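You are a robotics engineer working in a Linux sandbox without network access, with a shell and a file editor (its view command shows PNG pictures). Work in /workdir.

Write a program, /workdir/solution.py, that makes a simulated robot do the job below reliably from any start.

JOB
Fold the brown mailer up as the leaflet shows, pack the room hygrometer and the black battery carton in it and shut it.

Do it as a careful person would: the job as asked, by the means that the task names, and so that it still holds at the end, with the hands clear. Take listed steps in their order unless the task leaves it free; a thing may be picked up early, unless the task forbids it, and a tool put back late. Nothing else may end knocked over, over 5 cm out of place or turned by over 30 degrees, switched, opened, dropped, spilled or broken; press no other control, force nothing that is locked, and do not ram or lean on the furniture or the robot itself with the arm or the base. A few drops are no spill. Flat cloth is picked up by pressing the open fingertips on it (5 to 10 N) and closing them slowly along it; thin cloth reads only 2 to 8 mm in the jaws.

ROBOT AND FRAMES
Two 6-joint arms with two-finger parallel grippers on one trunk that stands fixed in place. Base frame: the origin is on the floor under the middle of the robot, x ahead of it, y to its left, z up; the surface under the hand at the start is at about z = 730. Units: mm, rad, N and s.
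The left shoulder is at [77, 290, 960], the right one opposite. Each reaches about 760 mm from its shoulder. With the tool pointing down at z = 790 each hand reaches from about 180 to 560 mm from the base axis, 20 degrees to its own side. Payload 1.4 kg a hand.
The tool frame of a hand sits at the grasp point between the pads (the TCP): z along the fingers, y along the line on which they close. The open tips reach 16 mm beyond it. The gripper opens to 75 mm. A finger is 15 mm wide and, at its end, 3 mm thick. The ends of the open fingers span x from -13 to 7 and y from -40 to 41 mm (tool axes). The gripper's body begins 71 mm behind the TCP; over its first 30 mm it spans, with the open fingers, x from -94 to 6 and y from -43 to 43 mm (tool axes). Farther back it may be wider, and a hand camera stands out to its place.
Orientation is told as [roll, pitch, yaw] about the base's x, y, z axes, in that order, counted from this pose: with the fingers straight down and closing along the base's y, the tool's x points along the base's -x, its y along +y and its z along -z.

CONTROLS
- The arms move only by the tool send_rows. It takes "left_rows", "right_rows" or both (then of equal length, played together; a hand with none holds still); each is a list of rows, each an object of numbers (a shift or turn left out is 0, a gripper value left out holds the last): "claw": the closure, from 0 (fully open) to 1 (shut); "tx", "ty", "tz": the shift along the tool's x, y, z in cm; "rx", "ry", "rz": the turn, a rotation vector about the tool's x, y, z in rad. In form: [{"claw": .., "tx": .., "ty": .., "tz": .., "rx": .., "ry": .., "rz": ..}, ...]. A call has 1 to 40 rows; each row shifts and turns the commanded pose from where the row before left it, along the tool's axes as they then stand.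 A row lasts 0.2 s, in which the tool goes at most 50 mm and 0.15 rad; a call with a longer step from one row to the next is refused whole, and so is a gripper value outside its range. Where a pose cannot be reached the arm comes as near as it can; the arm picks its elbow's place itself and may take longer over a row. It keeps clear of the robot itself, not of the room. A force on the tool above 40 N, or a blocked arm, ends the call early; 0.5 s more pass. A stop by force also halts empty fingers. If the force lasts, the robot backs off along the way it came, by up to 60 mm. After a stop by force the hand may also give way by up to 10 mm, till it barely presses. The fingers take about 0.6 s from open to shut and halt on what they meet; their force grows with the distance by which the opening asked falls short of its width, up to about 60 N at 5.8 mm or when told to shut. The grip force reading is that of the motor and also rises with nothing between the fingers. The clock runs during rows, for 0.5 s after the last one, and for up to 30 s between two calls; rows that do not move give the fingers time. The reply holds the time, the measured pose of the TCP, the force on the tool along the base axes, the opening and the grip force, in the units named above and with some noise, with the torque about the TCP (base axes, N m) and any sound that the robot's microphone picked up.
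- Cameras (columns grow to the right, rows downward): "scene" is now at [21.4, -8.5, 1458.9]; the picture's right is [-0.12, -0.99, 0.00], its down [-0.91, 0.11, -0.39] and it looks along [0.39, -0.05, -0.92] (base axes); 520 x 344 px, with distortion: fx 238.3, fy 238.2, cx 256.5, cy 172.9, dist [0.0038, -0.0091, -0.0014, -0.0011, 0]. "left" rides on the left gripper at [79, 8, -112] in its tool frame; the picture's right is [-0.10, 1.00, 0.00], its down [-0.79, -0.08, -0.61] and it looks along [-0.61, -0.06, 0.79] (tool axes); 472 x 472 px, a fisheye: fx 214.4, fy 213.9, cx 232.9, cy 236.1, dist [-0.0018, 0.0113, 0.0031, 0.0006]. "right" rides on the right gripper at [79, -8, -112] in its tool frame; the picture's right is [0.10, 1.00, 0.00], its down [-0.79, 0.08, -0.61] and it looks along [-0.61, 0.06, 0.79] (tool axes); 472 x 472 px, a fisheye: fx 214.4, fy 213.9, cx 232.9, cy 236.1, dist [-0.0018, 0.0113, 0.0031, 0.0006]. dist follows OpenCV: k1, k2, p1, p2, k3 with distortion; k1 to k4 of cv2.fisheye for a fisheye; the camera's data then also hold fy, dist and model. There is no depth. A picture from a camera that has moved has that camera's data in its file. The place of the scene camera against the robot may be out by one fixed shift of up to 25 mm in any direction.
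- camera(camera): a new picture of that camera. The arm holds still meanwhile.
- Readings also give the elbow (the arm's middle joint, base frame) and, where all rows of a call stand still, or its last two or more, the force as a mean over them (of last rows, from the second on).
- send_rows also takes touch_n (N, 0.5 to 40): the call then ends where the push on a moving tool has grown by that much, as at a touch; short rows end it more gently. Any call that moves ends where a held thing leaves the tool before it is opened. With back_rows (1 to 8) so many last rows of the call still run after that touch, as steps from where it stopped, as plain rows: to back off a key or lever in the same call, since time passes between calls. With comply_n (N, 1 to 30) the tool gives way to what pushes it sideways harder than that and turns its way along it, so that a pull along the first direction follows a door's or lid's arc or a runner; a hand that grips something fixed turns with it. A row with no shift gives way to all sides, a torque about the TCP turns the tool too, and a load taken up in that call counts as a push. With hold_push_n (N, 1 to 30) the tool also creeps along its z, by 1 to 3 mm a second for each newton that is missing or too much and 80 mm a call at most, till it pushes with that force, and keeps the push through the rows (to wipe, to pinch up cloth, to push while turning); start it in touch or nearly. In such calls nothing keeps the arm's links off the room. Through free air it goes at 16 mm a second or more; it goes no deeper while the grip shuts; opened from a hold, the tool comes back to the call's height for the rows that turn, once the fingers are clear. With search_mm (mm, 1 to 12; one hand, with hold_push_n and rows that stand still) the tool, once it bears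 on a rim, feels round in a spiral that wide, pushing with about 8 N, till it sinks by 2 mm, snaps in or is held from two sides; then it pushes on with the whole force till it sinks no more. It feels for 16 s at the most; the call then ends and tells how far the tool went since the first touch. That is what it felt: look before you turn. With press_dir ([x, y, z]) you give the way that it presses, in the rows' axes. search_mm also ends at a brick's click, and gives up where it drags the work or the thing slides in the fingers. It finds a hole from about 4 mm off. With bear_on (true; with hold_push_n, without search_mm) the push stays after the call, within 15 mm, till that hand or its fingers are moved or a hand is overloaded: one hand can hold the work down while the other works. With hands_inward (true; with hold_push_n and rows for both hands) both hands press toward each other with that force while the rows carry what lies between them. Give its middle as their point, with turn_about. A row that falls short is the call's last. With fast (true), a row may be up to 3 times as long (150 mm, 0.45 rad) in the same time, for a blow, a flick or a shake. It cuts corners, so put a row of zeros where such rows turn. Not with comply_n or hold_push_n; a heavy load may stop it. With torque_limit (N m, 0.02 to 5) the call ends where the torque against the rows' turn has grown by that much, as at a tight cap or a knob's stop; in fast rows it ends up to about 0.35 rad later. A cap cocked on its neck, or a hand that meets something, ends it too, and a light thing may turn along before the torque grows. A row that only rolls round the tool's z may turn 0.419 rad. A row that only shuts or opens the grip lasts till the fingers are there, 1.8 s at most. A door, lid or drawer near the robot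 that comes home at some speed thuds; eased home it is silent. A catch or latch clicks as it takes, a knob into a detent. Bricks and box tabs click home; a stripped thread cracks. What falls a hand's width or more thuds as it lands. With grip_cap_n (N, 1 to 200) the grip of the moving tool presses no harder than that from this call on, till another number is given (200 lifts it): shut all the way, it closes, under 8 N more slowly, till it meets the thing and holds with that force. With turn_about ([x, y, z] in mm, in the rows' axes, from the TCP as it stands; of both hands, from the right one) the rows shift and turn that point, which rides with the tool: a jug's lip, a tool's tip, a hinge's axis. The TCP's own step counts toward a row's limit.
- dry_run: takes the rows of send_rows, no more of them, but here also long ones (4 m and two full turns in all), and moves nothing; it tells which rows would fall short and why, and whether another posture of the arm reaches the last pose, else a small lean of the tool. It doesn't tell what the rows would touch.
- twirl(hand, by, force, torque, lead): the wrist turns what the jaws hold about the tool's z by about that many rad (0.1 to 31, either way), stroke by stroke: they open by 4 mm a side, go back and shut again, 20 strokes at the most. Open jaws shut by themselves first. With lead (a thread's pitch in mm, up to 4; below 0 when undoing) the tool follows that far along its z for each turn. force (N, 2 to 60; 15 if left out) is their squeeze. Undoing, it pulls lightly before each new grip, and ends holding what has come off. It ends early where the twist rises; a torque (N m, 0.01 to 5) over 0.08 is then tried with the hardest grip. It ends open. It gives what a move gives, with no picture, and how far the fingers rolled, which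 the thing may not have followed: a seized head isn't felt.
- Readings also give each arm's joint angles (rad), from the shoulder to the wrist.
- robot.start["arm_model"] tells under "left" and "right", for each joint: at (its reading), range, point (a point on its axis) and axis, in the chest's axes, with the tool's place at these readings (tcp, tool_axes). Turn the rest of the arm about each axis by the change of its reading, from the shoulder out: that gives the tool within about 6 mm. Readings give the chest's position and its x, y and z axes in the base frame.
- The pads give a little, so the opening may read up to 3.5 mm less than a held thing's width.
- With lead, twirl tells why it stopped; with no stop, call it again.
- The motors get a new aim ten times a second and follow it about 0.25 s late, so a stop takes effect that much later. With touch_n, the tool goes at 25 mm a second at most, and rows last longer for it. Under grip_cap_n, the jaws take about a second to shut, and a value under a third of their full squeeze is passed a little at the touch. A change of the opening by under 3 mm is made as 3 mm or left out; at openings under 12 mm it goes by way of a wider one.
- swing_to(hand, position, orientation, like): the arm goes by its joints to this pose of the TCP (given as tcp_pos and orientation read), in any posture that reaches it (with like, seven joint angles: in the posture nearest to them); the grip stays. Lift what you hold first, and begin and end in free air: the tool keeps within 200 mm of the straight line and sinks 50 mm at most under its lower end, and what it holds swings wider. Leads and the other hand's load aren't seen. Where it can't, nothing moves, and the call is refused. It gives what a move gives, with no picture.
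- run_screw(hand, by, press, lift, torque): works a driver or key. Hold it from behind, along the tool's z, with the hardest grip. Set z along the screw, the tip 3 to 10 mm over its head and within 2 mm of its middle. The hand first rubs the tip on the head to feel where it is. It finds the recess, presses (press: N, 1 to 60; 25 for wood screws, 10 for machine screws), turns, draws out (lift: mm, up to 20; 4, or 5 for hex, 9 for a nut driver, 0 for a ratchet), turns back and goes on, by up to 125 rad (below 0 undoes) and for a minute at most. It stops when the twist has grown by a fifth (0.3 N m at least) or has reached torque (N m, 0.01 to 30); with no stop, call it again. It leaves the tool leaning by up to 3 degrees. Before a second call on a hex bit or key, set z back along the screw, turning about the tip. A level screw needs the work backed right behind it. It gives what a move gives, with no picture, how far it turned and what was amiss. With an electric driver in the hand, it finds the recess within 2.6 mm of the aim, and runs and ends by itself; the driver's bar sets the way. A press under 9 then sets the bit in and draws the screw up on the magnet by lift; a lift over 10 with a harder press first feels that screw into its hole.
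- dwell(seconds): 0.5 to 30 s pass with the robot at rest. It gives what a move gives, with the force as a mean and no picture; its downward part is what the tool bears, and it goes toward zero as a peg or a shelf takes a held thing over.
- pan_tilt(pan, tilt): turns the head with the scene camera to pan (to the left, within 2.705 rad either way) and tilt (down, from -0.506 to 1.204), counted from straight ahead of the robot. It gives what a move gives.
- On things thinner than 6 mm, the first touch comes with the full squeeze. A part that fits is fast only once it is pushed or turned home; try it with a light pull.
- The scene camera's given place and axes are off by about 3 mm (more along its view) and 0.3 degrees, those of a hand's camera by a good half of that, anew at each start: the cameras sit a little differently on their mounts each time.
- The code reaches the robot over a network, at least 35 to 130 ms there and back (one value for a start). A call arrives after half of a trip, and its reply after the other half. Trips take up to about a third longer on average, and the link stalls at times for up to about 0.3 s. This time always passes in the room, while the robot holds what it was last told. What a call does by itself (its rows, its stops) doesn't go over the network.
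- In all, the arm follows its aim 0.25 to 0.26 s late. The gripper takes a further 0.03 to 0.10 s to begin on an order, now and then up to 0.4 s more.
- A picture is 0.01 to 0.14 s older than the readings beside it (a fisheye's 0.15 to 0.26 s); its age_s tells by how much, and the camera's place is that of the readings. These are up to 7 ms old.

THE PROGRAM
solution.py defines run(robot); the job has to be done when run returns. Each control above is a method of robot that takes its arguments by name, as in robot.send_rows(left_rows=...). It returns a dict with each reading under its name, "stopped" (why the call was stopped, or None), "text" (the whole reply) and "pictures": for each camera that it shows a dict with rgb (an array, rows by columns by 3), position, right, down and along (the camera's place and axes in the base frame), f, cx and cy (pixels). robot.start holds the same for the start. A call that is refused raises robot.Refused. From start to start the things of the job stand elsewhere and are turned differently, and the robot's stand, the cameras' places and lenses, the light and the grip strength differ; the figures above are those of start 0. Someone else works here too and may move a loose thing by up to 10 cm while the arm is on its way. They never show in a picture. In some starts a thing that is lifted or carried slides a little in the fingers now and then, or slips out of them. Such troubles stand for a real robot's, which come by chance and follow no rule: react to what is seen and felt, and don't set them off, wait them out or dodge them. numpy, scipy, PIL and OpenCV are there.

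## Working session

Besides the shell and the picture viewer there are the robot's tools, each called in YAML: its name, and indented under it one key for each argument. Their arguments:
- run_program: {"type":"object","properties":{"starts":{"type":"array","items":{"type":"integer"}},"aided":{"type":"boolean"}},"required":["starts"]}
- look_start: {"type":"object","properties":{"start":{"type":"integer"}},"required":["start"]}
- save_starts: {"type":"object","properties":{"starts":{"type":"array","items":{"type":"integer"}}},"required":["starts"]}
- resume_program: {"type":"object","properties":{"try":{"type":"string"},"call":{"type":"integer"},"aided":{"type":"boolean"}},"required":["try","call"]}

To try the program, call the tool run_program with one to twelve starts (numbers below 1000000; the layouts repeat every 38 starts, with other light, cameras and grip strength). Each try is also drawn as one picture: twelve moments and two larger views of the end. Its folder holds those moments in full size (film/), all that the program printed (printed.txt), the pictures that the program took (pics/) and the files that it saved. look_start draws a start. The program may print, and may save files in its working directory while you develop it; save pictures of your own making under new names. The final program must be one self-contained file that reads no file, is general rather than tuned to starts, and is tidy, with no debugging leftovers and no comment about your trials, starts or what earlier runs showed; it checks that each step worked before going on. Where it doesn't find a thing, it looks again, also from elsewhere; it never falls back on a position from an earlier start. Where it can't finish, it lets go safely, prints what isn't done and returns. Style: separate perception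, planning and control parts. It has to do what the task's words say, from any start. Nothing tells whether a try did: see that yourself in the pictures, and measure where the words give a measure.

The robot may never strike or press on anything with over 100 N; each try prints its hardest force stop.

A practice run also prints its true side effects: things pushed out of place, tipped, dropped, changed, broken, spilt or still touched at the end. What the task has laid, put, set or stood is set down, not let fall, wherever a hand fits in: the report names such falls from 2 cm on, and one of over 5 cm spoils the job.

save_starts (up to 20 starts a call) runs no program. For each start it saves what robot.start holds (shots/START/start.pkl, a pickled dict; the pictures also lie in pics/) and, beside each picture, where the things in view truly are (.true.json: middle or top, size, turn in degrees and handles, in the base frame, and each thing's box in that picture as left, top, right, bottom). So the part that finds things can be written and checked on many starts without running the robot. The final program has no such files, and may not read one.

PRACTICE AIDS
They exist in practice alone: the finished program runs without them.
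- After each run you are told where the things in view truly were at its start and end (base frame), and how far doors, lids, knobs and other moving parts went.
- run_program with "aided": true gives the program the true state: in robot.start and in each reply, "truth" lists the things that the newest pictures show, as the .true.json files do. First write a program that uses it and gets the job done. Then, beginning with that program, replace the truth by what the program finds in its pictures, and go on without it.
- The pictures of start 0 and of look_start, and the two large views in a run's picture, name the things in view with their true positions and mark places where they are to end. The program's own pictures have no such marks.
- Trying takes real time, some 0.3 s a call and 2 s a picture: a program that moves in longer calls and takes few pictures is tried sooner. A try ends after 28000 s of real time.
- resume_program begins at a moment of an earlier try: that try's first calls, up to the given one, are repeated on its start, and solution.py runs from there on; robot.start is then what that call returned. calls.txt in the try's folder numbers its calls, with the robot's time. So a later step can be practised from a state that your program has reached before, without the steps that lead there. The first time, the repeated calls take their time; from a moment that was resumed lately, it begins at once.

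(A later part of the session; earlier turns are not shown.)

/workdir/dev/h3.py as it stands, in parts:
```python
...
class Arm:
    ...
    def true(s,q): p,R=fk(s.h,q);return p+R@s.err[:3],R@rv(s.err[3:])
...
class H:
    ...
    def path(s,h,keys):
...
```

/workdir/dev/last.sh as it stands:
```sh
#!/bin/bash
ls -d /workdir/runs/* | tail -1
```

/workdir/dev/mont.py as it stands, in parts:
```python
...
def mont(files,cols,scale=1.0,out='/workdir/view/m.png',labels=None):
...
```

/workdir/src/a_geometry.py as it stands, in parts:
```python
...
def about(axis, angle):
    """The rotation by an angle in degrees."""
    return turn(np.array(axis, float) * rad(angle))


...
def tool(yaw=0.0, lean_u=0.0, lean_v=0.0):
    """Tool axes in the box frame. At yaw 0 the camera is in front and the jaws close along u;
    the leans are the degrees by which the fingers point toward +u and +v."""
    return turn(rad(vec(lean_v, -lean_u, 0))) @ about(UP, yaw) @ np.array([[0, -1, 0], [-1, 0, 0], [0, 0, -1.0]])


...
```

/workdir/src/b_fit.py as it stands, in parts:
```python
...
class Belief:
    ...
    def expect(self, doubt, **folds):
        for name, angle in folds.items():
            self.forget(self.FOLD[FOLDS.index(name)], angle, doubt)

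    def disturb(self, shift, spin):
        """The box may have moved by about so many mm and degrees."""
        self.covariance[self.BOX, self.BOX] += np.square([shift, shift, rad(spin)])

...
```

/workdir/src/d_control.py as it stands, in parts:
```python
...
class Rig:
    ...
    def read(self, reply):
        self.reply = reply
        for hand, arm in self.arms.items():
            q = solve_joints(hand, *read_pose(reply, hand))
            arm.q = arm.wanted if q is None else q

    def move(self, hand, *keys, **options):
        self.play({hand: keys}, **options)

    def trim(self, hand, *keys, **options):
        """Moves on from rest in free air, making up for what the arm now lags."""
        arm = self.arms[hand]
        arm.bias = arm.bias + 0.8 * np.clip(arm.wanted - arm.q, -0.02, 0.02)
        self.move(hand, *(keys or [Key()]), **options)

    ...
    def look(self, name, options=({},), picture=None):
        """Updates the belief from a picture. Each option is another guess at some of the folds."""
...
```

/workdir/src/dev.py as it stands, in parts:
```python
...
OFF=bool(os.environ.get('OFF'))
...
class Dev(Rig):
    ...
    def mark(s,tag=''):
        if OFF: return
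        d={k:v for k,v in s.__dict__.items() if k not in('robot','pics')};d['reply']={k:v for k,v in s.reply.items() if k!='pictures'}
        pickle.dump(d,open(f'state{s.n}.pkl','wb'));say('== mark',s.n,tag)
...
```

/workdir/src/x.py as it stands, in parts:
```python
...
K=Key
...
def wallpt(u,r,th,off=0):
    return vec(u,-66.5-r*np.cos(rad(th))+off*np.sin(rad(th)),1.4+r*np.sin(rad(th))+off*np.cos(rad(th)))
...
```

resume_program:
  try: "034_start37"
  call: 26
  aided: true

```text
start 37: the program ran to its end; ended at 119 s after 24 calls; force stops 0; side effects: pk box front is still touched; picture: runs/035_start37/film.png
truly, at the start (base frame, mm): brown mailer middle [362.0, 122.0, 731.0], turned -57.0 degrees; room hygrometer middle [358.0, 413.0, 740.0], turned 78.0 degrees; brown mailer inside top [365.0, 124.0, 733.0], turned -57.0 degrees; black battery carton middle [365.0, -259.0, 738.0], turned 132.0 degrees; brown mailer right front ear middle [353.0, -44.0, 731.0], turned to -0.0 degrees (shut 90.0, open 0.0); brown mailer left outer wall middle [287.0, 240.0, 731.0], turned to 0.0 degrees (shut 90.0, open 0.0); brown mailer left wall top middle [268.0, 269.0, 731.0], turned to 0.0 degrees (shut 90.0, open 0.0); brown mailer left inner wall middle [249.0, 298.0, 731.0], turned to 0.0 degrees (shut 90.0, open 0.0); brown mailer right outer wall middle [437.0, 4.0, 731.0], turned to 0.0 degrees (shut 90.0, open 0.0); brown mailer left back ear middle [371.0, 287.0, 731.0], turned to 0.0 degrees (shut 90.0, open 0.0); brown mailer right wall top middle [456.0, -26.0, 731.0], turned to 0.0 degrees (shut 90.0, open 0.0); brown mailer right inner wall middle [475.0, -54.0, 731.0], turned to 0.0 degrees (shut 90.0, open 0.0); brown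 mailer front wall middle [280.0, 69.0, 731.0], turned to 0.0 degrees (shut 90.0, open 0.0); brown mailer left front ear middle [208.0, 183.0, 731.0], turned to -0.0 degrees (shut 90.0, open 0.0); brown mailer back wall middle [445.0, 175.0, 731.0], turned to -0.0 degrees (shut 90.0, open 0.0); brown mailer left lid wing middle [462.0, 329.0, 731.0], turned to 0.0 degrees (shut 90.0, open 0.0)
truly, at the end (base frame, mm): brown mailer middle [373.0, 127.0, 731.0], turned -57.0 degrees; room hygrometer middle [358.0, 413.0, 740.0], turned 78.0 degrees; brown mailer inside top [376.0, 129.0, 733.0], turned -57.0 degrees; black battery carton middle [365.0, -259.0, 738.0], turned 132.0 degrees; brown mailer front wall middle [333.0, 101.0, 756.0], turned to 127.4 degrees (shut 90.0, open 0.0); brown mailer left front ear middle [258.0, 213.0, 756.0], turned to -0.0 degrees (shut 90.0, open 0.0); brown mailer left outer wall middle [295.0, 244.0, 732.0], turned to 0.2 degrees (shut 90.0, open 0.0); brown mailer back wall middle [454.0, 181.0, 732.0], turned to -0.0 degrees (shut 90.0, open 0.0); brown mailer left wall top middle [276.0, 273.0, 732.0], turned to -0.0 degrees (shut 90.0, open 0.0); brown mailer right front ear middle [407.0, -12.0, 756.0], turned to 0.0 degrees (shut 90.0, open 0.0); brown mailer left back ear middle [379.0, 293.0, 732.0], turned to 0.2 degrees (shut 90.0, open 0.0); brown mailer right outer wall middle [450.0, 10.0, 732.0], turned to 0.0 degrees (shut 90.0, open 0.0); brown mailer left inner wall middle [257.0, 301.0, 732.0], turned to 0.0 degrees (shut 90.0, open 0.0); brown mailer right wall top middle [469.0, -19.0, 732.0], turned to -0.0 degrees (shut 90.0, open 0.0); brown mailer right back ear middle [528.0, 68.0, 732.0], turned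 to 0.1 degrees (shut 90.0, open 0.0); brown mailer lid middle [535.0, 234.0, 731.0], turned to 0.0 degrees (shut 90.0, open 0.0)
truly, parts that move: brown mailer right front ear turns from 90 (shut) to 0 (open) degrees: -0 at the start, -0 to -0 on the way, 0 at the end; brown mailer left outer wall turns from 90 (shut) to 0 (open) degrees: 0 at the start, 0 to 0.2 on the way, 0.2 at the end; brown mailer left wall top turns from 90 (shut) to 0 (open) degrees: 0 at the start, 0 to 0 on the way, -0 at the end; brown mailer left inner wall turns from 90 (shut) to 0 (open) degrees: 0 at the start, 0 to 0 on the way, 0 at the end; brown mailer right outer wall turns from 90 (shut) to 0 (open) degrees: 0 at the start, 0 to 0.1 on the way, 0 at the end; brown mailer left back ear turns from 90 (shut) to 0 (open) degrees: 0 at the start, 0 to 0.2 on the way, 0.2 at the end; brown mailer right wall top turns from 90 (shut) to 0 (open) degrees: 0 at the start, 0 to 0 on the way, -0 at the end; brown mailer right inner wall turns from 90 (shut) to 0 (open) degrees: 0 at the start, 0 to 0 on the way, 0 at the end
```

```bash
cd /workdir; cat $(sh dev/last.sh)/log.txt
```

```text
27 law:38 l -36,-101,2 e-1,-1,-1 F-1,-1,11 g75 box1,-1,2,y0   
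28 law:42 l -36,-95,1 e-1,1,-2 F-3,-2,9 g59/4 box0,-2,2,y0 F=25  
29 law:42 l -35,-96,4 e0,3,-4 F1,1,2 g48/5 box1,-1,1,y0 F=34  
30 law:42 l -34,-95,8 e1,6,-6 F2,2,-0 g37/4 box2,-1,2,y0 F=45  ['stopped in row 2 (left hand): the held thing left the tool; the comman']
31 law:42 l -34,-95,8 e1,6,-6 F0,2,-0 g36/4 box2,-1,2,y0   
32 law:42 l -34,-92,13 e1,7,-10 r2,0,0 F0,0,-0 g26/6 box2,-5,2,y0 F=56  ['stopped in row 2 (left hand): the held thing left the tool; the comman']
33 law:42 l -33,-91,13 e2,8,-10 r2,0,0 F1,1,-2 g26/6 box2,-5,2,y0   
34 law:42 l -34,-87,17 e1,-1,-12 F0,-2,-1 g17/5 box2,-8,2,y0 F=68  ['stopped in row 2 (left hand): the held thing left the tool; the comman']
35 law:42 l -34,-87,17 e1,-1,-11 F0,-2,-0 g17/5 box2,-8,2,y0   
36 law:42 l -35,-77,19 e0,-1,-11 F-1,-1,1 g9/4 box1,-3,2,y0,t1 B=1 F=77  ['stopped in row 2 (left hand): the held thing left the tool; the comman']
37 law:42 l -35,-77,20 e0,-1,-10 F-2,-3,2 g9/4 box2,-4,3,y0,t1   
38 law:42 l -35,-68,18 e0,-2,-12 F0,0,1 g4/4 box1,0,2,y0 B=0 F=85  ['stopped in row 2 (left hand): the held thing left the tool; the comman']
39 law:42 l -36,-68,19 e-1,-1,-12 F-2,-2,2 g4/3 box1,0,2,y0,t1 B=1  ['stopped in row 1 (left hand): the held thing left the tool; the comman']
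40 law:42 l -35,-67,18 e0,-1,-12 F-2,-1,2 g4/6 box1,0,2,y0,t1   
41 law:43 l -35,-67,18 e0,-1,-12 F-1,-1,2 g4/6 box1,0,2,y0,t1   
== mark 41 
42 go:45 l -33,-50,16 e2,7,-13 r3,0,-0 F-2,-3,4 g4/6 box3,14,1,y1 B=0 F=104  
   F 103.5 M -0.37 -0.21
42 go:45 l -33,-49,16 e2,7,-13 r2,0,0 F-1,-1,4 g3/5 box3,14,1,y1   
44 go:45 l -33,-49,16 e2,7,-13 r2,0,-0 F-2,-2,4 g3/6 box3,14,1,y1   
   F 104.1 M -0.37 -0.22
45 go:45 l -36,-68,16 e-1,-1,-14 F2,1,-1 g2/52 box0,-2,2,y0 F=90  
   F 89.9 M 0.02 -0.02
46 law:53 l -32,-65,33 e3,1,2 F-1,1,-1 g60 box-1,5,2,y0 F=61  
46 law:53 l -31,-65,34 e4,2,3 F0,1,-2 g60 box-1,5,2,y0   
48 law:55 l -29,-62,37 e6,5,7 r2,-1,0 F1,1,18 g2/53 box1,9,2,y0 F=87  
49 go:45 l -30,-48,36 e5,9,7 r2,-1,0 F-2,0,15 g2/53 box1,9,1,y0 F=107  
   F 107.3 M -0.5 -0.15
50 go:45 l -30,-37,29 e5,11,6 r3,-1,1 F0,3,14 g2/54 box1,9,1,y0 F=127  
   F 127.4 M -0.42 0.01
EXC Trouble('the left hand cannot reach [-35. -43.  18.]') ['run:6', 'law:49', 'go:45', 'move:157', 'play:52', 'play:120', 'plan:108', 'reach:98']
```

```bash
cd /workdir; cat >> src/x.py <<'E'
def law2(s,h='left',u=-35):
    out=-Y;axis=np.cross(out,UP);R0=tool(-90*SIDE[h]);R=lambda a:about(axis,a)@R0;o=lambda a:about(axis,a)@out
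    sg=-np.sign(R0[:,1]@out)
    def free(t=0):
        s.move(h,K(gap=75,force=NO_FORCE,tip=TIP,rows=2),K((u,-80,80),R(0)),rest=3)
        if t and not OFF: s.read(s.robot.dwell(seconds=t));s.n+=1
        s.belief.disturb(5,1);s.belief.expect(2,F=s.ang.get('F',60));s.look(h)
    def grip():
        F=s.ang.get('F',50)
        s.move(h,K((u,-66.5-31*np.cos(rad(F)),25)));s.move(h,K((u,-66.5,25),gap=0,rows=4),K(force=-UP*8))
    def go(th): s.move(h,K(wallpt(u,25,th),R(th-90)),rest=2)
    free(20);grip();go(130);go(90);free();grip();go(130)
    pt=vec(0,-sg*20,16)
    s.move(h,K(wallpt(u,25,130,-1.4),tip=vec(0,-sg*5,16),gap=10,rows=1),K(wallpt(u,35,132,-1.4),tip=pt,gap=40,rows=3),K(axes=R(20)))
    for th in (145,160,175): s.move(h,K(wallpt(u,35,th,-1.4),R(10)))
    s.move(h,K(force=-UP*18),rest=5)
    s.move(h,K(wallpt(u,35,150,-1.4),force=-UP*5),K(wallpt(u,35,120,-1.4),force=NO_FORCE),K(wallpt(u,35,90,-1.4),R(0)),K(wallpt(u,45,60,-1.4),gap=75))
    free(20)
E
cat > solution.py <<'E'
import sys; sys.path.insert(0,'/workdir/src')
from x import *
@guard
def run(robot):
    s=Dev(robot,(35,41));s.cheat=True
    law2(s)
E
OFF=1 python3 -c "
import solution,dev;solution.run(None)"
```

```text
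(no output)
```

resume_program:
  try: "035_start37"
  call: 41
  aided: true

```text
start 37: the program ran to its end; ended at 139 s after 21 calls; force stops 0; side effects: none; picture: runs/036_start37/film.png
truly, at the start (base frame, mm): brown mailer middle [362.0, 122.0, 731.0], turned -57.0 degrees; room hygrometer middle [358.0, 413.0, 740.0], turned 78.0 degrees; brown mailer inside top [365.0, 124.0, 733.0], turned -57.0 degrees; black battery carton middle [365.0, -259.0, 738.0], turned 132.0 degrees; brown mailer right front ear middle [353.0, -44.0, 731.0], turned to -0.0 degrees (shut 90.0, open 0.0); brown mailer left outer wall middle [287.0, 240.0, 731.0], turned to 0.0 degrees (shut 90.0, open 0.0); brown mailer left wall top middle [268.0, 269.0, 731.0], turned to 0.0 degrees (shut 90.0, open 0.0); brown mailer left inner wall middle [249.0, 298.0, 731.0], turned to 0.0 degrees (shut 90.0, open 0.0); brown mailer right outer wall middle [437.0, 4.0, 731.0], turned to 0.0 degrees (shut 90.0, open 0.0); brown mailer left back ear middle [371.0, 287.0, 731.0], turned to 0.0 degrees (shut 90.0, open 0.0); brown mailer right wall top middle [456.0, -26.0, 731.0], turned to 0.0 degrees (shut 90.0, open 0.0); brown mailer right inner wall middle [475.0, -54.0, 731.0], turned to 0.0 degrees (shut 90.0, open 0.0); brown mailer front wall middle [280.0, 69.0, 731.0], turned to 0.0 degrees (shut 90.0, open 0.0); brown mailer left front ear middle [208.0, 183.0, 731.0], turned to -0.0 degrees (shut 90.0, open 0.0); brown mailer back wall middle [445.0, 175.0, 731.0], turned to -0.0 degrees (shut 90.0, open 0.0); brown mailer left lid wing middle [462.0, 329.0, 731.0], turned to 0.0 degrees (shut 90.0, open 0.0)
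truly, at the end (base frame, mm): brown mailer middle [413.0, 155.0, 732.0], turned -58.0 degrees; room hygrometer middle [358.0, 414.0, 740.0], turned 78.0 degrees; brown mailer inside top [417.0, 157.0, 733.0], turned -58.0 degrees; black battery carton middle [365.0, -259.0, 738.0], turned 132.0 degrees; brown mailer front wall middle [347.0, 114.0, 761.0], turned to 68.8 degrees (shut 90.0, open 0.0); brown mailer left front ear middle [276.0, 229.0, 760.0], turned to -0.0 degrees (shut 90.0, open 0.0); brown mailer right front ear middle [418.0, 0.0, 760.0], turned to -0.0 degrees (shut 90.0, open 0.0); brown mailer left outer wall middle [340.0, 274.0, 732.0], turned to 0.0 degrees (shut 90.0, open 0.0); brown mailer left wall top middle [321.0, 304.0, 732.0], turned to -0.0 degrees (shut 90.0, open 0.0); brown mailer right outer wall middle [487.0, 36.0, 731.0], turned to -0.0 degrees (shut 90.0, open 0.0); brown mailer left inner wall middle [303.0, 333.0, 732.0], turned to 0.0 degrees (shut 90.0, open 0.0); brown mailer back wall middle [497.0, 207.0, 731.0], turned to -0.0 degrees (shut 90.0, open 0.0); brown mailer right wall top middle [505.0, 6.0, 731.0], turned to -0.0 degrees (shut 90.0, open 0.0); brown mailer left back ear middle [425.0, 320.0, 732.0], turned to 0.1 degrees (shut 90.0, open 0.0); blue plug middle [474.0, -400.0, 736.0], turned 0.0 degrees; brown mailer right inner wall middle [523.0, -23.0, 732.0], turned to 0.0 degrees (shut 90.0, open 0.0)
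truly, parts that move: brown mailer right front ear turns from 90 (shut) to 0 (open) degrees: -0 at the start, -0 to -0 on the way, -0 at the end; brown mailer left outer wall turns from 90 (shut) to 0 (open) degrees: 0 at the start, 0 to 0.1 on the way, 0 at the end; brown mailer left wall top turns from 90 (shut) to 0 (open) degrees: 0 at the start, 0 to 0 on the way, -0 at the end; brown mailer left inner wall turns from 90 (shut) to 0 (open) degrees: 0 at the start, 0 to 0 on the way, 0 at the end; brown mailer right outer wall turns from 90 (shut) to 0 (open) degrees: 0 at the start, 0 to 0 on the way, -0 at the end; brown mailer left back ear turns from 90 (shut) to 0 (open) degrees: 0 at the start, 0 to 0.1 on the way, 0.1 at the end; brown mailer right wall top turns from 90 (shut) to 0 (open) degrees: 0 at the start, 0 to 0 on the way, -0 at the end; brown mailer right inner wall turns from 90 (shut) to 0 (open) degrees: 0 at the start, 0 to 0 on the way, 0 at the end
```

```bash
cd /workdir; cat $(sh dev/last.sh)/log.txt
```

```text
42 free:78 l -32,-78,82 e3,2,2 F-1,1,-2 g75 box1,17,2,y0 B=0 F=47  
42 free:78 l -30,-79,83 e5,1,3 F0,0,-1 g75 box1,17,2,y0   
44 LOOK l q0.60 c6 n117 tip -30,-96,85 box1,0,2,y1 
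45 grip:83 l -37,-89,23 e-2,-2,-2 F0,-1,0 g75 box1,0,2,y1   
46 grip:83 l -33,-58,33 e2,9,8 r3,1,0 F3,0,18 g3/22 box2,12,1,y1 F=85  
47 go:84 l -33,-37,27 e2,13,7 r2,0,0 F-1,2,12 g3/21 box2,12,2,y1 F=127  
48 go:84 l -39,-70,33 e-4,-3,7 F0,0,10 g3/20 box-3,-4,2,y-0 F=90  
49 free:78 l -30,-77,81 e5,3,1 F2,-1,-2 g75 box-2,-2,2,y-0 F=65  
50 LOOK l q0.62 c1 n115 tip -27,-75,82 box1,-1,2,y0 
51 grip:83 l -38,-79,22 e-3,1,-3 F0,1,1 g75 box1,-1,2,y0   
52 grip:83 l -31,-64,26 e4,3,1 F3,-1,15 g2/53 box4,2,2,y1 F=88  
53 go:84 l -32,-47,22 e3,3,2 F-1,-1,8 g2/53 box4,2,2,y1 F=129  
54 law2:87 l -39,-49,19 e-4,-5,-9 F3,1,2 g40 box-0,29,1,y-1 F=92  
55 law2:88 l -38,-44,12 e-3,-5,-10 F2,1,1 g40 box0,36,1,y-1 F=84  
56 law2:88 l -38,-41,11 e-3,-7,-3 F-2,-4,8 g40 box1,38,1,y0   
57 law2:88 l -39,-40,11 e-4,-9,5 F-2,-6,12 g40 box1,38,1,y0   
58 law2:89 l -39,-40,11 e-4,-9,5 F2,-4,24 g40 box1,38,1,y0   
59 law2:90 l -36,-90,37 e-1,0,-2 F2,2,-0 g75 box1,43,2,y0 F=69  
60 free:78 l -33,-77,82 e2,3,2 F0,1,-1 g75 box1,43,2,y0   
60 free:78 l -30,-77,84 e5,3,4 F0,0,-2 g75 box1,43,2,y0   
62 LOOK l q0.59 c31 n92 tip -30,-118,83 box1,4,2,y0 
```

```bash
cd /workdir; python3 - <<'E'
import json,glob,numpy as np
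for s in range(38):
    T={}
    for f in glob.glob(f'shots/{s}/pics/*.true.json'):
        d=json.load(open(f))
        for t in (d if isinstance(d,list) else d.get('things',d)): T[t['name']]=t
    b=T['brown mailer'];g=lambda n:'%4d,%4d'%tuple(T[n]['centre'][:2]) if n in T else '   ?'
    oth=[(t['centre'],t['name']) for n,t in T.items() if 'centre' in t and not n.startswith(('brown','room hy','black batt'))]
    L=min([c[1] for c,n in oth if c[1]>b['centre'][1]+200],default=0);R=max([c[1] for c,n in oth if c[1]<b['centre'][1]-200],default=0)
    print(s,'box %3d,%4d,%4d'%(*b['centre'][:2],b['yaw']),'H',g('room hygrometer'),'C',g('black battery carton'),'others',int(L),int(R))
E
```

```text
0 box 339, -16,-112 H  310, 317 C  350,-377 others 0 0
1 box 306, -10, -52 H  357, 378 C  303,-278 others 0 0
2 box 386, -88,-110 H  356, 325 C  393,-377 others 0 0
3 box 384, 139, -97 H  361, 440 C  409,-230 others 0 -400
4 box 387,  26,-123 H  334, 314 C  332,-293 others 0 0
5 box 383, 107, -93 H  391, 439 C  382,-193 others 598 0
6 box 414,  13, -60 H  458, 406 C  421,-272 others 0 -400
7 box 352,  66,-104 H  322, 367 C  330,-233 others 0 0
8 box 367,  66,-108 H  346, 400 C  346,-344 others 0 -450
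9 box 417,  10, -63 H  437, 317 C  505,-390 others 420 -500
10 box 380, 104, -97 H  322, 440 C  334,-258 others 0 0
11 box 341,  68, -78 H  403, 375 C  416,-227 others 0 0
12 box 281, -85, -64 H  260, 321 C  302,-367 others 0 0
13 box 353,   7, -78 H  344, 325 C  358,-284 others 0 0
14 box 406, 105,-116 H  423, 446 C  456,-260 others 548 -400
15 box 338,  69,-101 H  265, 370 C  359,-254 others 0 0
16 box 425,  52, 161 H  396, 329 C  415,-328 others 0 0
17 box 390, -73, -78 H  378, 293 C  416,-388 others 0 0
18 box 357, 118,-110 H  358, 457 C  449,-223 others 0 0
19 box 435, -72,-106 H  457, 234 C  439,-444 others 0 0
20 box 414, -91, -73 H  514, 261 C  493,-397 others 448 -500
21 box 281, -18,-118 H  272, 274 C  278,-413 others 0 0
22 box 399, 198, -60 H  385, 477 C  356,-237 others 0 -350
23 box 355,  -6,-119 H  314, 364 C  340,-296 others 0 0
24 box 359,  28, -87 H  452, 359 C  382,-278 others 0 0
25 box 310,  91,-112 H  346, 425 C  397,-221 others 0 0
26 box 314,   4, -67 H  316, 338 C  366,-301 others 0 0
27 box 376,   4,-113 H  303, 449 C  409,-296 others 0 0
28 box 311,  97, -64 H  346, 437 C  358,-261 others 0 0
29 box 273, 132, -64 H  280, 402 C  270,-261 others 0 0
30 box 407, -16, -51 H  432, 295 C  509,-361 others 0 -500
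31 box 296,  30,-127 H  257, 360 C  348,-300 others 0 0
32 box 403, -67,-103 H  456, 305 C  478,-382 others 448 -500
33 box 316,  45, -85 H  335, 432 C  345,-243 others 0 0
34 box 369,-147, -55 H  363, 228 C  391,-428 others 0 -550
35 box 422, -53,-117 H  514, 362 C  462,-300 others 0 -450
36 box 454,  24,-136 H  491, 297 C  458,-345 others 420 -500
37 box 362, 122, -57 H  358, 413 C  365,-259 others 0 0
```

```bash
cd /workdir; cat dev/coll.py | head -60; cat dev/mont.py
```

```text
from kin import *
X=np.load('/workdir/dev/coll.npy');S=X[:-6].reshape(-1,4);E=X[-6:]
def sph(h,q):
    p,R,P,A=chain(h,q);R=R*np.array([1,SIDE[h],1])
    return np.r_[p+S[:,:3]@R.T,[P[3],(P[3]+P[4])/2,P[3]*.75+P[2]*.25,P[3]*.5+P[2]*.5]],np.r_[S[:,3],E[0],E[1],E[2],E[2]]
def dbody(h,q):
    c,r=sph(h,q);a=c[:,0]-E[3];b=np.maximum(c[:,2]-E[4],E[5]-c[:,2])
    return (np.hypot(np.maximum(a,0),np.maximum(b,0))+np.minimum(np.maximum(a,b),0)-r).min()
def darm(ql,qr):
    c,r=sph('left',ql);c2,r2=sph('right',qr)
    return (np.linalg.norm(c[:,None]-c2[None],axis=-1)-r[:,None]-r2).min()
import sys,cv2,numpy as np
def mont(files,cols,scale=1.0,out='/workdir/view/m.png',labels=None):
    ims=[]
    for i,f in enumerate(files):
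        im=cv2.imread(f) if isinstance(f,str) else f
        im=cv2.resize(im,None,fx=scale,fy=scale,interpolation=cv2.INTER_CUBIC if scale>1 else cv2.INTER_AREA)
        lab=labels[i] if labels else (f[-28:] if isinstance(f,str) else str(i))
        cv2.putText(im,lab,(2,12),0,0.4,(0,255,255),1)
        ims.append(im)
    H=max(i.shape[0] for i in ims);W=max(i.shape[1] for i in ims)
    rows=(len(ims)+cols-1)//cols
    M=np.zeros((H*rows,W*cols,3),np.uint8)
    for k,im in enumerate(ims):
        M[k//cols*H:k//cols*H+im.shape[0],k%cols*W:k%cols*W+im.shape[1]]=im
    cv2.imwrite(out,M)
if __name__=='__main__':
    mont(sys.argv[3:],int(sys.argv[1]),float(sys.argv[2]))
```

```bash
cd /workdir; cat >> src/x.py <<'E'
def law3(s,h='left',u=-35,low=5.6):
    out=-Y;axis=np.cross(out,UP);R0=tool(-90*SIDE[h]);R=lambda a:about(axis,a)@R0;o=lambda a:about(axis,a)@out
    sg=-np.sign(R0[:,1]@out)
    F=s.ang.get('F',50)
    s.trim(h,K((u,-66.5-50*np.cos(rad(F)),75),R(0),gap=50,tip=TIP));s.trim(h,K((u,-66.5-50*np.cos(rad(F)),46)));s.move(h,K((u,-66.5,46),gap=0,rows=4),K(force=-UP*6))
    s.move(h,K(wallpt(u,45,128),R(38)),rest=2)
    ot=lambda oo,z,g,a,**k:K((u,-66.5-oo,z),R(a),gap=g,tip=vec(0,-sg*g/2,16),**k)
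    for k in (ot(-29,34,9,38,rows=2,force=(0,1.5,-6)),ot(-31,27,16,30,rows=2),ot(-33,18,24,20,rows=2),ot(-35,10,30,10,rows=2),ot(-36,low,30,3,rows=2)): s.move(h,k)
    s.move(h,K(force=-UP*18),rest=5)
    s.move(h,ot(-35,15,30,3,force=(0,1,-5)));s.move(h,ot(-30,35,40,0,force=(0,1,-3),pace=8));s.move(h,ot(-12,48,40,0,force=NO_FORCE,pace=8),ot(20,48,50,0,pace=8))
    s.move(h,K((u,-80,85),tip=TIP),rest=3)
    s.belief.disturb(5,1);s.belief.expect(2,F=s.ang.get('F',60));s.look(h)
E
cat > solution.py <<'E'
import sys; sys.path.insert(0,'/workdir/src')
from x import *
@guard
def run(robot):
    s=Dev(robot,(35,41));s.cheat=True;h='left'
    s.move(h,K(gap=75,force=NO_FORCE,tip=TIP,rows=2),K((-35,-80,80)),rest=3)
    s.belief.disturb(10,1);s.belief.expect(2,F=s.ang.get('F',60));s.look(h)
    law3(s);s.mark()
E
OFF=1 python3 -c "
import solution,dev;solution.run(None)"
```

```text
(no output)
```

resume_program:
  try: "035_start37"
  call: 41
  aided: true

```text
start 37: the program ran to its end; ended at 92 s after 17 calls; force stops 0; side effects: none; picture: runs/037_start37/film.png
truly, at the start (base frame, mm): brown mailer middle [362.0, 122.0, 731.0], turned -57.0 degrees; room hygrometer middle [358.0, 413.0, 740.0], turned 78.0 degrees; brown mailer inside top [365.0, 124.0, 733.0], turned -57.0 degrees; black battery carton middle [365.0, -259.0, 738.0], turned 132.0 degrees; brown mailer right front ear middle [353.0, -44.0, 731.0], turned to -0.0 degrees (shut 90.0, open 0.0); brown mailer left outer wall middle [287.0, 240.0, 731.0], turned to 0.0 degrees (shut 90.0, open 0.0); brown mailer left wall top middle [268.0, 269.0, 731.0], turned to 0.0 degrees (shut 90.0, open 0.0); brown mailer left inner wall middle [249.0, 298.0, 731.0], turned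 to 0.0 degrees (shut 90.0, open 0.0); brown mailer right outer wall middle [437.0, 4.0, 731.0], turned to 0.0 degrees (shut 90.0, open 0.0); brown mailer left back ear middle [371.0, 287.0, 731.0], turned to 0.0 degrees (shut 90.0, open 0.0); brown mailer right wall top middle [456.0, -26.0, 731.0], turned to 0.0 degrees (shut 90.0, open 0.0); brown mailer right inner wall middle [475.0, -54.0, 731.0], turned to 0.0 degrees (shut 90.0, open 0.0); brown mailer front wall middle [280.0, 69.0, 731.0], turned to 0.0 degrees (shut 90.0, open 0.0); brown mailer left front ear middle [208.0, 183.0, 731.0], turned to -0.0 degrees (shut 90.0, open 0.0); brown mailer back wall middle [445.0, 175.0, 731.0], turned to -0.0 degrees (shut 90.0, open 0.0); brown mailer left lid wing middle [462.0, 329.0, 731.0], turned to 0.0 degrees (shut 90.0, open 0.0)
truly, at the end (base frame, mm): brown mailer middle [400.0, 143.0, 732.0], turned -58.0 degrees; room hygrometer middle [358.0, 413.0, 740.0], turned 78.0 degrees; brown mailer inside top [403.0, 145.0, 733.0], turned -58.0 degrees; black battery carton middle [365.0, -259.0, 738.0], turned 132.0 degrees; brown mailer front wall middle [325.0, 97.0, 754.0], turned to 45.0 degrees (shut 90.0, open 0.0); brown mailer left front ear middle [254.0, 212.0, 753.0], turned to -0.0 degrees (shut 90.0, open 0.0); brown mailer right front ear middle [396.0, -18.0, 753.0], turned to -0.0 degrees (shut 90.0, open 0.0); brown mailer left outer wall middle [326.0, 262.0, 732.0], turned to 0.0 degrees (shut 90.0, open 0.0); brown mailer left wall top middle [308.0, 292.0, 732.0], turned to -0.0 degrees (shut 90.0, open 0.0); brown mailer right outer wall middle [474.0, 24.0, 732.0], turned to 0.0 degrees (shut 90.0, open 0.0); brown mailer back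 wall middle [483.0, 195.0, 732.0], turned to -0.0 degrees (shut 90.0, open 0.0); brown mailer left inner wall middle [290.0, 321.0, 732.0], turned to -0.0 degrees (shut 90.0, open 0.0); brown mailer left back ear middle [411.0, 309.0, 732.0], turned to 0.0 degrees (shut 90.0, open 0.0); brown mailer right wall top middle [492.0, -5.0, 732.0], turned to -0.0 degrees (shut 90.0, open 0.0); brown mailer right back ear middle [553.0, 80.0, 732.0], turned to 0.0 degrees (shut 90.0, open 0.0); brown mailer right inner wall middle [510.0, -34.0, 732.0], turned to -0.0 degrees (shut 90.0, open 0.0)
truly, parts that move: brown mailer right front ear turns from 90 (shut) to 0 (open) degrees: -0 at the start, -0 to -0 on the way, -0 at the end; brown mailer left outer wall turns from 90 (shut) to 0 (open) degrees: 0 at the start, 0 to 0 on the way, 0 at the end; brown mailer left wall top turns from 90 (shut) to 0 (open) degrees: 0 at the start, 0 to 0 on the way, -0 at the end; brown mailer left inner wall turns from 90 (shut) to 0 (open) degrees: 0 at the start, 0 to 0 on the way, -0 at the end; brown mailer right outer wall turns from 90 (shut) to 0 (open) degrees: 0 at the start, 0 to 0 on the way, 0 at the end; brown mailer left back ear turns from 90 (shut) to 0 (open) degrees: 0 at the start, 0 to 0 on the way, 0 at the end; brown mailer right wall top turns from 90 (shut) to 0 (open) degrees: 0 at the start, 0 to 0 on the way, -0 at the end; brown mailer right inner wall turns from 90 (shut) to 0 (open) degrees: 0 at the start, 0 to 0 on the way, -0 at the end
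```

```bash
cd /workdir; cat $(sh dev/last.sh)/log.txt
```

```text
42 run:6 l -33,-78,82 e2,2,2 F-1,1,-2 g75 box1,17,2,y0 B=0 F=47  
43 LOOK l q0.60 c2 n120 tip -33,-95,83 box1,1,2,y1 
44 law3:96 l -38,-100,72 e-3,0,-3 F0,-1,0 g50 box1,1,2,y1   
45 law3:96 l -34,-101,45 e1,-1,-1 F1,0,1 g50 box1,1,2,y1   
46 law3:96 l -36,-72,36 e-1,-5,-10 F1,0,0 g0/39 box3,23,2,y-0 F=46  
47 law3:97 l -29,-29,21 e6,9,-16 r3,-2,-1 F0,-1,1 g0/38 box3,23,2,y-0 F=45  
48 law3:99 l -28,-23,17 e7,14,-17 r4,-2,-2 F-2,-2,2 g9 box3,23,2,y-0   
49 law3:99 l -35,-28,13 e0,7,-14 r2,-1,-1 F3,2,0 g15 box1,22,2,y-0   
50 law3:99 l -35,-33,12 e0,0,-6 F2,2,2 g24 box1,22,1,y-0   
51 law3:99 l -35,-36,9 e0,-4,-1 F2,0,4 g30 box1,24,1,y-0   
52 law3:99 l -35,-36,5 e0,-5,-0 F3,-1,5 g30 box1,24,1,y-0   
53 law3:100 l -35,-38,4 e0,-7,-1 F-1,0,20 g30 box1,24,1,y-0   
54 law3:101 l -31,-32,9 e4,0,-6 F0,0,-3 g30 box1,24,2,y-0   
55 law3:101 l -35,-34,32 e0,2,-3 F2,2,-1 g40 box1,24,2,y-0   
56 law3:101 l -35,-87,48 e0,-1,0 F3,3,-2 g50 box1,24,2,y-0   
57 law3:102 l -31,-80,87 e4,0,2 F0,0,-1 g50 box1,24,2,y-0   
58 LOOK l q0.59 c11 n127 tip -29,-104,87 box1,1,2,y0 
== mark 58 
```

```bash
cd /workdir; python3 - <<'E'
s=open('src/x.py').read()
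a=s.index("    s.trim(h,K((u,-66.5-50*np.cos(rad(F)),75)");b=s.index("    s.move(h,K(wallpt(u,45,128)")
s=s[:a]+"    s.move(h,K((u,-66.5,30),R(0),gap=9,tip=TIP,force=NO_FORCE),K((u,-66.5,45)));s.trim(h);s.move(h,K(gap=0));s.move(h,K(force=-UP*6))\n"+s[b:]
open('src/x.py','w').write(s)
E
cat > solution.py <<'E'
import sys; sys.path.insert(0,'/workdir/src')
from x import *
@guard
def run(robot):
    s=Dev(robot,(35,41));s.cheat=True;h='left'
    law3(s);s.mark()
E
```

```text
(no output)
```

resume_program:
  try: "035_start37"
  call: 41
  aided: true

```text
start 37: the program ran to its end; ended at 95 s after 16 calls; force stops 0; side effects: none; picture: runs/038_start37/film.png
truly, at the start (base frame, mm): brown mailer middle [362.0, 122.0, 731.0], turned -57.0 degrees; room hygrometer middle [358.0, 413.0, 740.0], turned 78.0 degrees; brown mailer inside top [365.0, 124.0, 733.0], turned -57.0 degrees; black battery carton middle [365.0, -259.0, 738.0], turned 132.0 degrees; brown mailer right front ear middle [353.0, -44.0, 731.0], turned to -0.0 degrees (shut 90.0, open 0.0); brown mailer left outer wall middle [287.0, 240.0, 731.0], turned to 0.0 degrees (shut 90.0, open 0.0); brown mailer left wall top middle [268.0, 269.0, 731.0], turned to 0.0 degrees (shut 90.0, open 0.0); brown mailer left inner wall middle [249.0, 298.0, 731.0], turned to 0.0 degrees (shut 90.0, open 0.0); brown mailer right outer wall middle [437.0, 4.0, 731.0], turned to 0.0 degrees (shut 90.0, open 0.0); brown mailer left back ear middle [371.0, 287.0, 731.0], turned to 0.0 degrees (shut 90.0, open 0.0); brown mailer right wall top middle [456.0, -26.0, 731.0], turned to 0.0 degrees (shut 90.0, open 0.0); brown mailer right inner wall middle [475.0, -54.0, 731.0],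 turned to 0.0 degrees (shut 90.0, open 0.0); brown mailer front wall middle [280.0, 69.0, 731.0], turned to 0.0 degrees (shut 90.0, open 0.0); brown mailer left front ear middle [208.0, 183.0, 731.0], turned to -0.0 degrees (shut 90.0, open 0.0); brown mailer back wall middle [445.0, 175.0, 731.0], turned to -0.0 degrees (shut 90.0, open 0.0); brown mailer left lid wing middle [462.0, 329.0, 731.0], turned to 0.0 degrees (shut 90.0, open 0.0)
truly, at the end (base frame, mm): brown mailer middle [414.0, 151.0, 732.0], turned -58.0 degrees; room hygrometer middle [358.0, 414.0, 740.0], turned 78.0 degrees; brown mailer inside top [417.0, 153.0, 733.0], turned -58.0 degrees; black battery carton middle [365.0, -259.0, 738.0], turned 132.0 degrees; brown mailer front wall middle [342.0, 107.0, 758.0], turned to 56.6 degrees (shut 90.0, open 0.0); brown mailer left front ear middle [272.0, 222.0, 757.0], turned to -0.0 degrees (shut 90.0, open 0.0); brown mailer right front ear middle [414.0, -8.0, 757.0], turned to 0.0 degrees (shut 90.0, open 0.0); brown mailer left outer wall middle [340.0, 270.0, 732.0], turned to 0.0 degrees (shut 90.0, open 0.0); brown mailer left wall top middle [322.0, 299.0, 732.0], turned to -0.0 degrees (shut 90.0, open 0.0); brown mailer right outer wall middle [487.0, 31.0, 732.0], turned to 0.0 degrees (shut 90.0, open 0.0); brown mailer left inner wall middle [304.0, 329.0, 732.0], turned to 0.0 degrees (shut 90.0, open 0.0); brown mailer back wall middle [497.0, 202.0, 732.0], turned to -0.0 degrees (shut 90.0, open 0.0); brown mailer right wall top middle [505.0, 2.0, 732.0], turned to -0.0 degrees (shut 90.0, open 0.0); brown mailer left back ear middle [425.0, 316.0, 732.0], turned to 0.1 degrees (shut 90.0, open 0.0); blue plug middle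 [474.0, -400.0, 736.0], turned 0.0 degrees; brown mailer right inner wall middle [523.0, -28.0, 732.0], turned to 0.0 degrees (shut 90.0, open 0.0)
truly, parts that move: brown mailer right front ear turns from 90 (shut) to 0 (open) degrees: -0 at the start, -0 to -0 on the way, 0 at the end; brown mailer left outer wall turns from 90 (shut) to 0 (open) degrees: 0 at the start, -0.3 to 0.1 on the way, 0 at the end; brown mailer left wall top turns from 90 (shut) to 0 (open) degrees: 0 at the start, 0 to 0 on the way, -0 at the end; brown mailer left inner wall turns from 90 (shut) to 0 (open) degrees: 0 at the start, 0 to 0 on the way, 0 at the end; brown mailer right outer wall turns from 90 (shut) to 0 (open) degrees: 0 at the start, 0 to 0 on the way, 0 at the end; brown mailer left back ear turns from 90 (shut) to 0 (open) degrees: 0 at the start, 0 to 0.1 on the way, 0.1 at the end; brown mailer right wall top turns from 90 (shut) to 0 (open) degrees: 0 at the start, 0 to 0 on the way, -0 at the end; brown mailer right inner wall turns from 90 (shut) to 0 (open) degrees: 0 at the start, 0 to 0 on the way, 0 at the end
```

```bash
cd /workdir; cat $(sh dev/last.sh)/log.txt
```

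```text
42 law3:96 l -31,-64,46 e4,3,1 F0,0,-2 g9 box3,7,22,y0,t8 B=3 F=71  
43 law3:96 l -38,-66,44 e-3,0,-1 F2,0,-0 g9/2 box-3,5,19,y0,t8 B=4  
44 law3:96 l -39,-66,44 e-4,0,-1 F1,1,-0 g3/21 box-3,-1,17,y0,t10 B=6 F=79  
45 law3:96 l -39,-68,34 e-4,-1,-11 F0,-1,1 g3/21 box-3,-2,11,y0,t7 B=5 F=82  
46 law3:97 l -35,-29,21 e-1,10,-16 r3,0,-1 F-3,-3,2 g3/22 box3,29,5,y-1,t3 B=2 F=120  
47 law3:99 l -31,-25,19 e4,13,-15 r4,-1,-1 F-3,-3,2 g5/3 box6,39,3,y-2,t1 B=1 F=117  
48 law3:99 l -35,-30,16 e0,6,-11 F2,1,1 g16 box4,47,1,y-3 B=0 F=102  
49 law3:99 l -36,-32,11 e-1,1,-7 F2,1,1 g24 box3,53,2,y-3 F=88  
50 law3:99 l -36,-36,8 e-1,-5,-2 F3,-1,4 g30 box3,55,1,y-2 F=74  
51 law3:99 l -36,-35,4 e-1,-4,-2 F2,0,3 g30 box3,56,1,y-2 F=68  
52 law3:100 l -37,-34,3 e-2,-4,-3 F-1,-2,21 g30 box3,58,2,y-2   
53 law3:101 l -36,-32,7 e-1,0,-8 F0,0,-3 g30 box3,60,2,y-2 F=67  
54 law3:101 l -38,-37,29 e-3,0,-6 F2,1,-1 g40 box3,61,2,y-2 F=62  
55 law3:101 l -37,-88,47 e-2,-2,-1 F2,2,-1 g50 box3,56,2,y-1 F=57  
56 law3:102 l -35,-82,85 e0,-2,-0 F0,1,-1 g50 box3,56,2,y-1   
57 LOOK l q0.15 c1 n119 tip -35,-82,85 box3,56,2,y-1 
== mark 57 
```

```bash
cd /workdir; cat >> src/x.py <<'E'
def law4(s,h='left',u=-35):
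    out=-Y;axis=np.cross(out,UP);R0=tool(-90*SIDE[h]);R=lambda a:about(axis,a)@R0;o=OTHER[h];r=18
    s.move(h,K(gap=9,tip=TIP,rows=1),K(gap=0,rows=1));s.move(h,K(wallpt(u,r,110),R(20),force=-UP*8),K(wallpt(u,r,135),R(45)),rest=2)
    Ro=tool(0,-40,0)
    s.move(o,K((125,-25,110),Ro,gap=75,swing=True));s.belief.expect(2,F=s.ang['F']);s.belief.disturb(8,1);s.look(o);s.look('scene')
    p=wallpt(95,50,s.ang['F'] if not OFF else 132,-1.4)
    s.trim(o,K(p+UP*10,gap=0));s.move(o,K(p,force=-UP*5))
    s.move(h,K(gap=16,force=NO_FORCE,rows=2),K(wallpt(u,85,135)));s.move(h,K((u-60,0,130),R(0)))
    for z in (25,15,5.6): s.move(o,K((95,p[1]+(p[2]-z)*.2,z),force=-UP*6))
    s.move(o,K(force=-UP*20),rest=5);s.mark()
    s.move(o,K((95,p[1]+4,15),force=-UP*5));s.move(o,K(p,force=-UP*3,pace=8));s.move(o,K(wallpt(95,52,110,-1.4),force=NO_FORCE,pace=8),K(wallpt(95,52,75,-1.4),pace=8))
    s.move(o,K((120,-80,100),gap=75),rest=3)
    s.belief.disturb(15,3);s.belief.expect(2,F=s.ang.get('F',60));s.look('scene');s.look(o)
E
cat > solution.py <<'E'
import sys; sys.path.insert(0,'/workdir/src')
from x import *
@guard
def run(robot):
    s=Dev(robot,(35,41));s.cheat=True;h='left'
    law4(s);s.mark()
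E
OFF=1 python3 -c "
import solution,dev;solution.run(None)"
```

```text
law4:110 clear 185,2,35 95,-34,49
EXC Trouble('the left hand cannot reach [-35.  -6.  62.]') ['run:6', 'law4:111', 'move:157', 'play:52', 'play:120', 'plan:108', 'reach:98']
```

```bash
cd /workdir; python3 - <<'E'
s=open('src/x.py').read()
s=s.replace("K(wallpt(u,r,135),R(45))","K(wallpt(u,r,133),R(43))").replace("Ro=tool(0,-40,0)","Ro=tool(0,-52,0)").replace("K(wallpt(u,85,135)))","K(wallpt(u,72,133),R(32)))").replace("K((u-60,0,130),R(0))","K((u-60,-40,110),R(0))").replace("wallpt(95,","wallpt(98,").replace("K((95,","K((98,")
open('src/x.py','w').write(s)
E
OFF=1 python3 -c "
import solution,dev;solution.run(None)"
```

```text
(no output)
```

resume_program:
  try: "035_start37"
  call: 41
  aided: true

```text
start 37: the program ran to its end; ended at 100 s after 19 calls; force stops 0; side effects: none; picture: runs/039_start37/film.png
truly, at the start (base frame, mm): brown mailer middle [362.0, 122.0, 731.0], turned -57.0 degrees; room hygrometer middle [358.0, 413.0, 740.0], turned 78.0 degrees; brown mailer inside top [365.0, 124.0, 733.0], turned -57.0 degrees; black battery carton middle [365.0, -259.0, 738.0], turned 132.0 degrees; brown mailer right front ear middle [353.0, -44.0, 731.0], turned to -0.0 degrees (shut 90.0, open 0.0); brown mailer left outer wall middle [287.0, 240.0, 731.0], turned to 0.0 degrees (shut 90.0, open 0.0); brown mailer left wall top middle [268.0, 269.0, 731.0], turned to 0.0 degrees (shut 90.0, open 0.0); brown mailer left inner wall middle [249.0, 298.0, 731.0], turned to 0.0 degrees (shut 90.0, open 0.0); brown mailer right outer wall middle [437.0, 4.0, 731.0], turned to 0.0 degrees (shut 90.0, open 0.0); brown mailer left back ear middle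 [371.0, 287.0, 731.0], turned to 0.0 degrees (shut 90.0, open 0.0); brown mailer right wall top middle [456.0, -26.0, 731.0], turned to 0.0 degrees (shut 90.0, open 0.0); brown mailer right inner wall middle [475.0, -54.0, 731.0], turned to 0.0 degrees (shut 90.0, open 0.0); brown mailer front wall middle [280.0, 69.0, 731.0], turned to 0.0 degrees (shut 90.0, open 0.0); brown mailer left front ear middle [208.0, 183.0, 731.0], turned to -0.0 degrees (shut 90.0, open 0.0); brown mailer back wall middle [445.0, 175.0, 731.0], turned to -0.0 degrees (shut 90.0, open 0.0); brown mailer left lid wing middle [462.0, 329.0, 731.0], turned to 0.0 degrees (shut 90.0, open 0.0)
truly, at the end (base frame, mm): brown mailer middle [386.0, 118.0, 732.0], turned -53.0 degrees; room hygrometer middle [358.0, 413.0, 740.0], turned 78.0 degrees; brown mailer inside top [389.0, 120.0, 733.0], turned -53.0 degrees; black battery carton middle [365.0, -259.0, 738.0], turned 132.0 degrees; brown mailer right front ear middle [409.0, -34.0, 761.0], turned to -1.0 degrees (shut 90.0, open 0.0); brown mailer left front ear middle [244.0, 179.0, 761.0], turned to -2.7 degrees (shut 90.0, open 0.0); brown mailer left outer wall middle [301.0, 229.0, 732.0], turned to 0.3 degrees (shut 90.0, open 0.0); brown mailer front wall middle [327.0, 73.0, 762.0], turned to 76.2 degrees (shut 90.0, open 0.0); brown mailer right outer wall middle [471.0, 7.0, 732.0], turned to 0.6 degrees (shut 90.0, open 0.0); brown mailer left wall top middle [280.0, 257.0, 732.0], turned to -0.0 degrees (shut 90.0, open 0.0); brown mailer right wall top middle [492.0, -21.0, 732.0], turned to 0.1 degrees (shut 90.0, open 0.0); brown mailer left inner wall middle [259.0, 284.0, 732.0], turned to -0.0 degrees (shut 90.0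, open 0.0); brown mailer right inner wall middle [513.0, -48.0, 733.0], turned to 0.0 degrees (shut 90.0, open 0.0); brown mailer left back ear middle [381.0, 284.0, 732.0], turned to -0.0 degrees (shut 90.0, open 0.0); brown mailer back wall middle [464.0, 177.0, 732.0], turned to -0.0 degrees (shut 90.0, open 0.0); brown mailer right back ear middle [545.0, 70.0, 732.0], turned to 1.2 degrees (shut 90.0, open 0.0)
truly, parts that move: brown mailer right front ear turns from 90 (shut) to 0 (open) degrees: -0 at the start, -12.8 to 0.3 on the way, -1 at the end; brown mailer left outer wall turns from 90 (shut) to 0 (open) degrees: 0 at the start, 0 to 0.3 on the way, 0.3 at the end; brown mailer left wall top turns from 90 (shut) to 0 (open) degrees: 0 at the start, 0 to 0 on the way, -0 at the end; brown mailer left inner wall turns from 90 (shut) to 0 (open) degrees: 0 at the start, 0 to 0 on the way, -0 at the end; brown mailer right outer wall turns from 90 (shut) to 0 (open) degrees: 0 at the start, 0 to 0.8 on the way, 0.6 at the end; brown mailer left back ear turns from 90 (shut) to 0 (open) degrees: 0 at the start, 0 to 0 on the way, -0 at the end; brown mailer right wall top turns from 90 (shut) to 0 (open) degrees: 0 at the start, 0 to 0.1 on the way, 0.1 at the end; brown mailer right inner wall turns from 90 (shut) to 0 (open) degrees: 0 at the start, 0 to 0 on the way, 0 at the end
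```

```bash
cd /workdir; cat $(sh dev/last.sh)/log.txt
```

```text
42 law4:106 l -35,-67,18 e0,-1,-12 F-2,-1,2 g3/19 box1,-1,3,y0,t1 F=87  
43 law4:106 l -33,-50,12 e2,4,-3 F-1,-2,7 g3/18 box3,7,1,y1 B=0 F=130  
44 law4:108 r 125,-27,101 e0,-2,-9 r-2,0,-0 F2,2,0 g75 box3,7,1,y1 F=131  
45 LOOK r q0.61 c3 n66 tip 122,-31,102 box1,4,1,y0 
46 LOOK s q0.67 c0 n71 box-0,3,1,y0 
47 law4:110 r 100,-41,43 e2,-6,-7 F4,3,2 g0/41 box-0,3,1,y0   
48 law4:110 r 100,-40,40 e2,-5,-1 F2,2,8 g0/41 box-0,3,2,y0 F=132  
49 law4:111 l -32,-15,53 e3,2,-1 F-1,-1,-3 g16 box-0,3,2,y0 F=135  
50 law4:111 l -92,-39,111 e3,1,1 F1,2,-0 g16 box-0,3,1,y0 lfe=-1  
51 law4:112 r 100,-37,35 e2,-5,10 F0,-7,11 g0/40 box-0,3,1,y0 F=138 lfe=-3 rfe=-3  
52 law4:112 r 100,-36,34 e2,-6,19 r-1,2,-1 F2,-7,13 g0/41 box-0,3,1,y0 F=139 lfe=-6 rfe=-5  
53 law4:112 r 98,-32,33 e0,-4,28 r-2,3,-1 F2,-7,16 g0/41 box-2,6,1,y0 F=141 lfe=-8 rfe=-7  
54 law4:113 r 98,-32,28 e0,-4,23 r-2,5,-2 F3,-2,27 g0/40 box-2,6,2,y0 F=144 lfe=-15 rfe=-13 ro=1  
== mark 54 
55 law4:114 r 97,-32,36 e-1,-1,21 r-1,5,-2 F3,5,7 g0/41 box-2,6,2,y0 F=142 lfe=-13 rbe=1 rfe=-12  
56 law4:114 r 98,-38,42 e0,-3,2 r-1,3,-1 F2,5,2 g0/41 box-2,6,2,y0 F=133 lfe=-3 rfe=0 ro=0  
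57 law4:114 r 98,-84,57 e0,-2,5 r-1,2,-1 F2,4,1 g0/41 box-3,7,2,y-1 F=85  
58 law4:115 r 122,-82,96 e2,-2,-4 F0,0,-2 g75 box12,10,2,y3 F=76 rfe=-1 ro=1  
59 LOOK s q0.69 c1 n66 box1,3,2,y0  lfe~-0(-3)
60 LOOK r q0.69 c1 n89 tip 103,-96,94 box-1,3,2,y0 
== mark 60 
```

```bash
cd /workdir; python3 -c "
import numpy as np;np.set_printoptions(precision=0,suppress=True)
X=np.load('dev/coll.npy');print(X[:-6].reshape(-1,4),X[-6:])"; python3 - <<'E'
import sys;sys.path.insert(0,'/workdir/dev')
from mont import mont
import glob,cv2
f=sorted(glob.glob('/workdir/runs/039_start37/film/*'));print(len(f),f[:3])
im=[cv2.imread(x) for x in f];print(im[0].shape)
mont([im[k] for k in (3,5,8,11)],2,0.9)
E
```

```text
[[  21.  -10.   22.    9.]
 [ -22.   17.  -24.    5.]
 [ -43.  -34.  -22.    8.]
 [ -97.   14.  -23.   11.]
 [ -10.    3.  -49.    5.]
 [-102.  -47.  -80.   12.]
 [ -82.   13.  -68.    6.]
 [-101.   37.  -85.    8.]
 [ -55.  -57.  -89.    8.]
 [ -54.   -1.  -98.    1.]
 [ -43.   36.  -90.    2.]
 [  -4.  -57.  -74.   11.]
 [   3.    1.  -77.   -1.]
 [  13.   50.  -52.    7.]
 [  77.  -11. -104.    4.]
 [  64.    6. -119.    6.]
 [ 109.   37. -104.    2.]
 [ 107.    3. -132.   15.]
 [  11.  -17. -121.    1.]
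 [  58.   -5. -147.    7.]
 [ -34.  -14. -129.    3.]
 [ -58.   -4. -151.   11.]
 [ -58.  -50. -170.   12.]
 [ -43.    2. -201.   36.]
 [-120.   28. -192.   18.]
 [ -60.   63. -163.   18.]] [ 45.  30.  36. 144. 859. 781.]
12 ['/workdir/runs/039_start37/film/00_61s.png', '/workdir/runs/039_start37/film/01_67s.png', '/workdir/runs/039_start37/film/02_74s.png']
(400, 640, 3)
```

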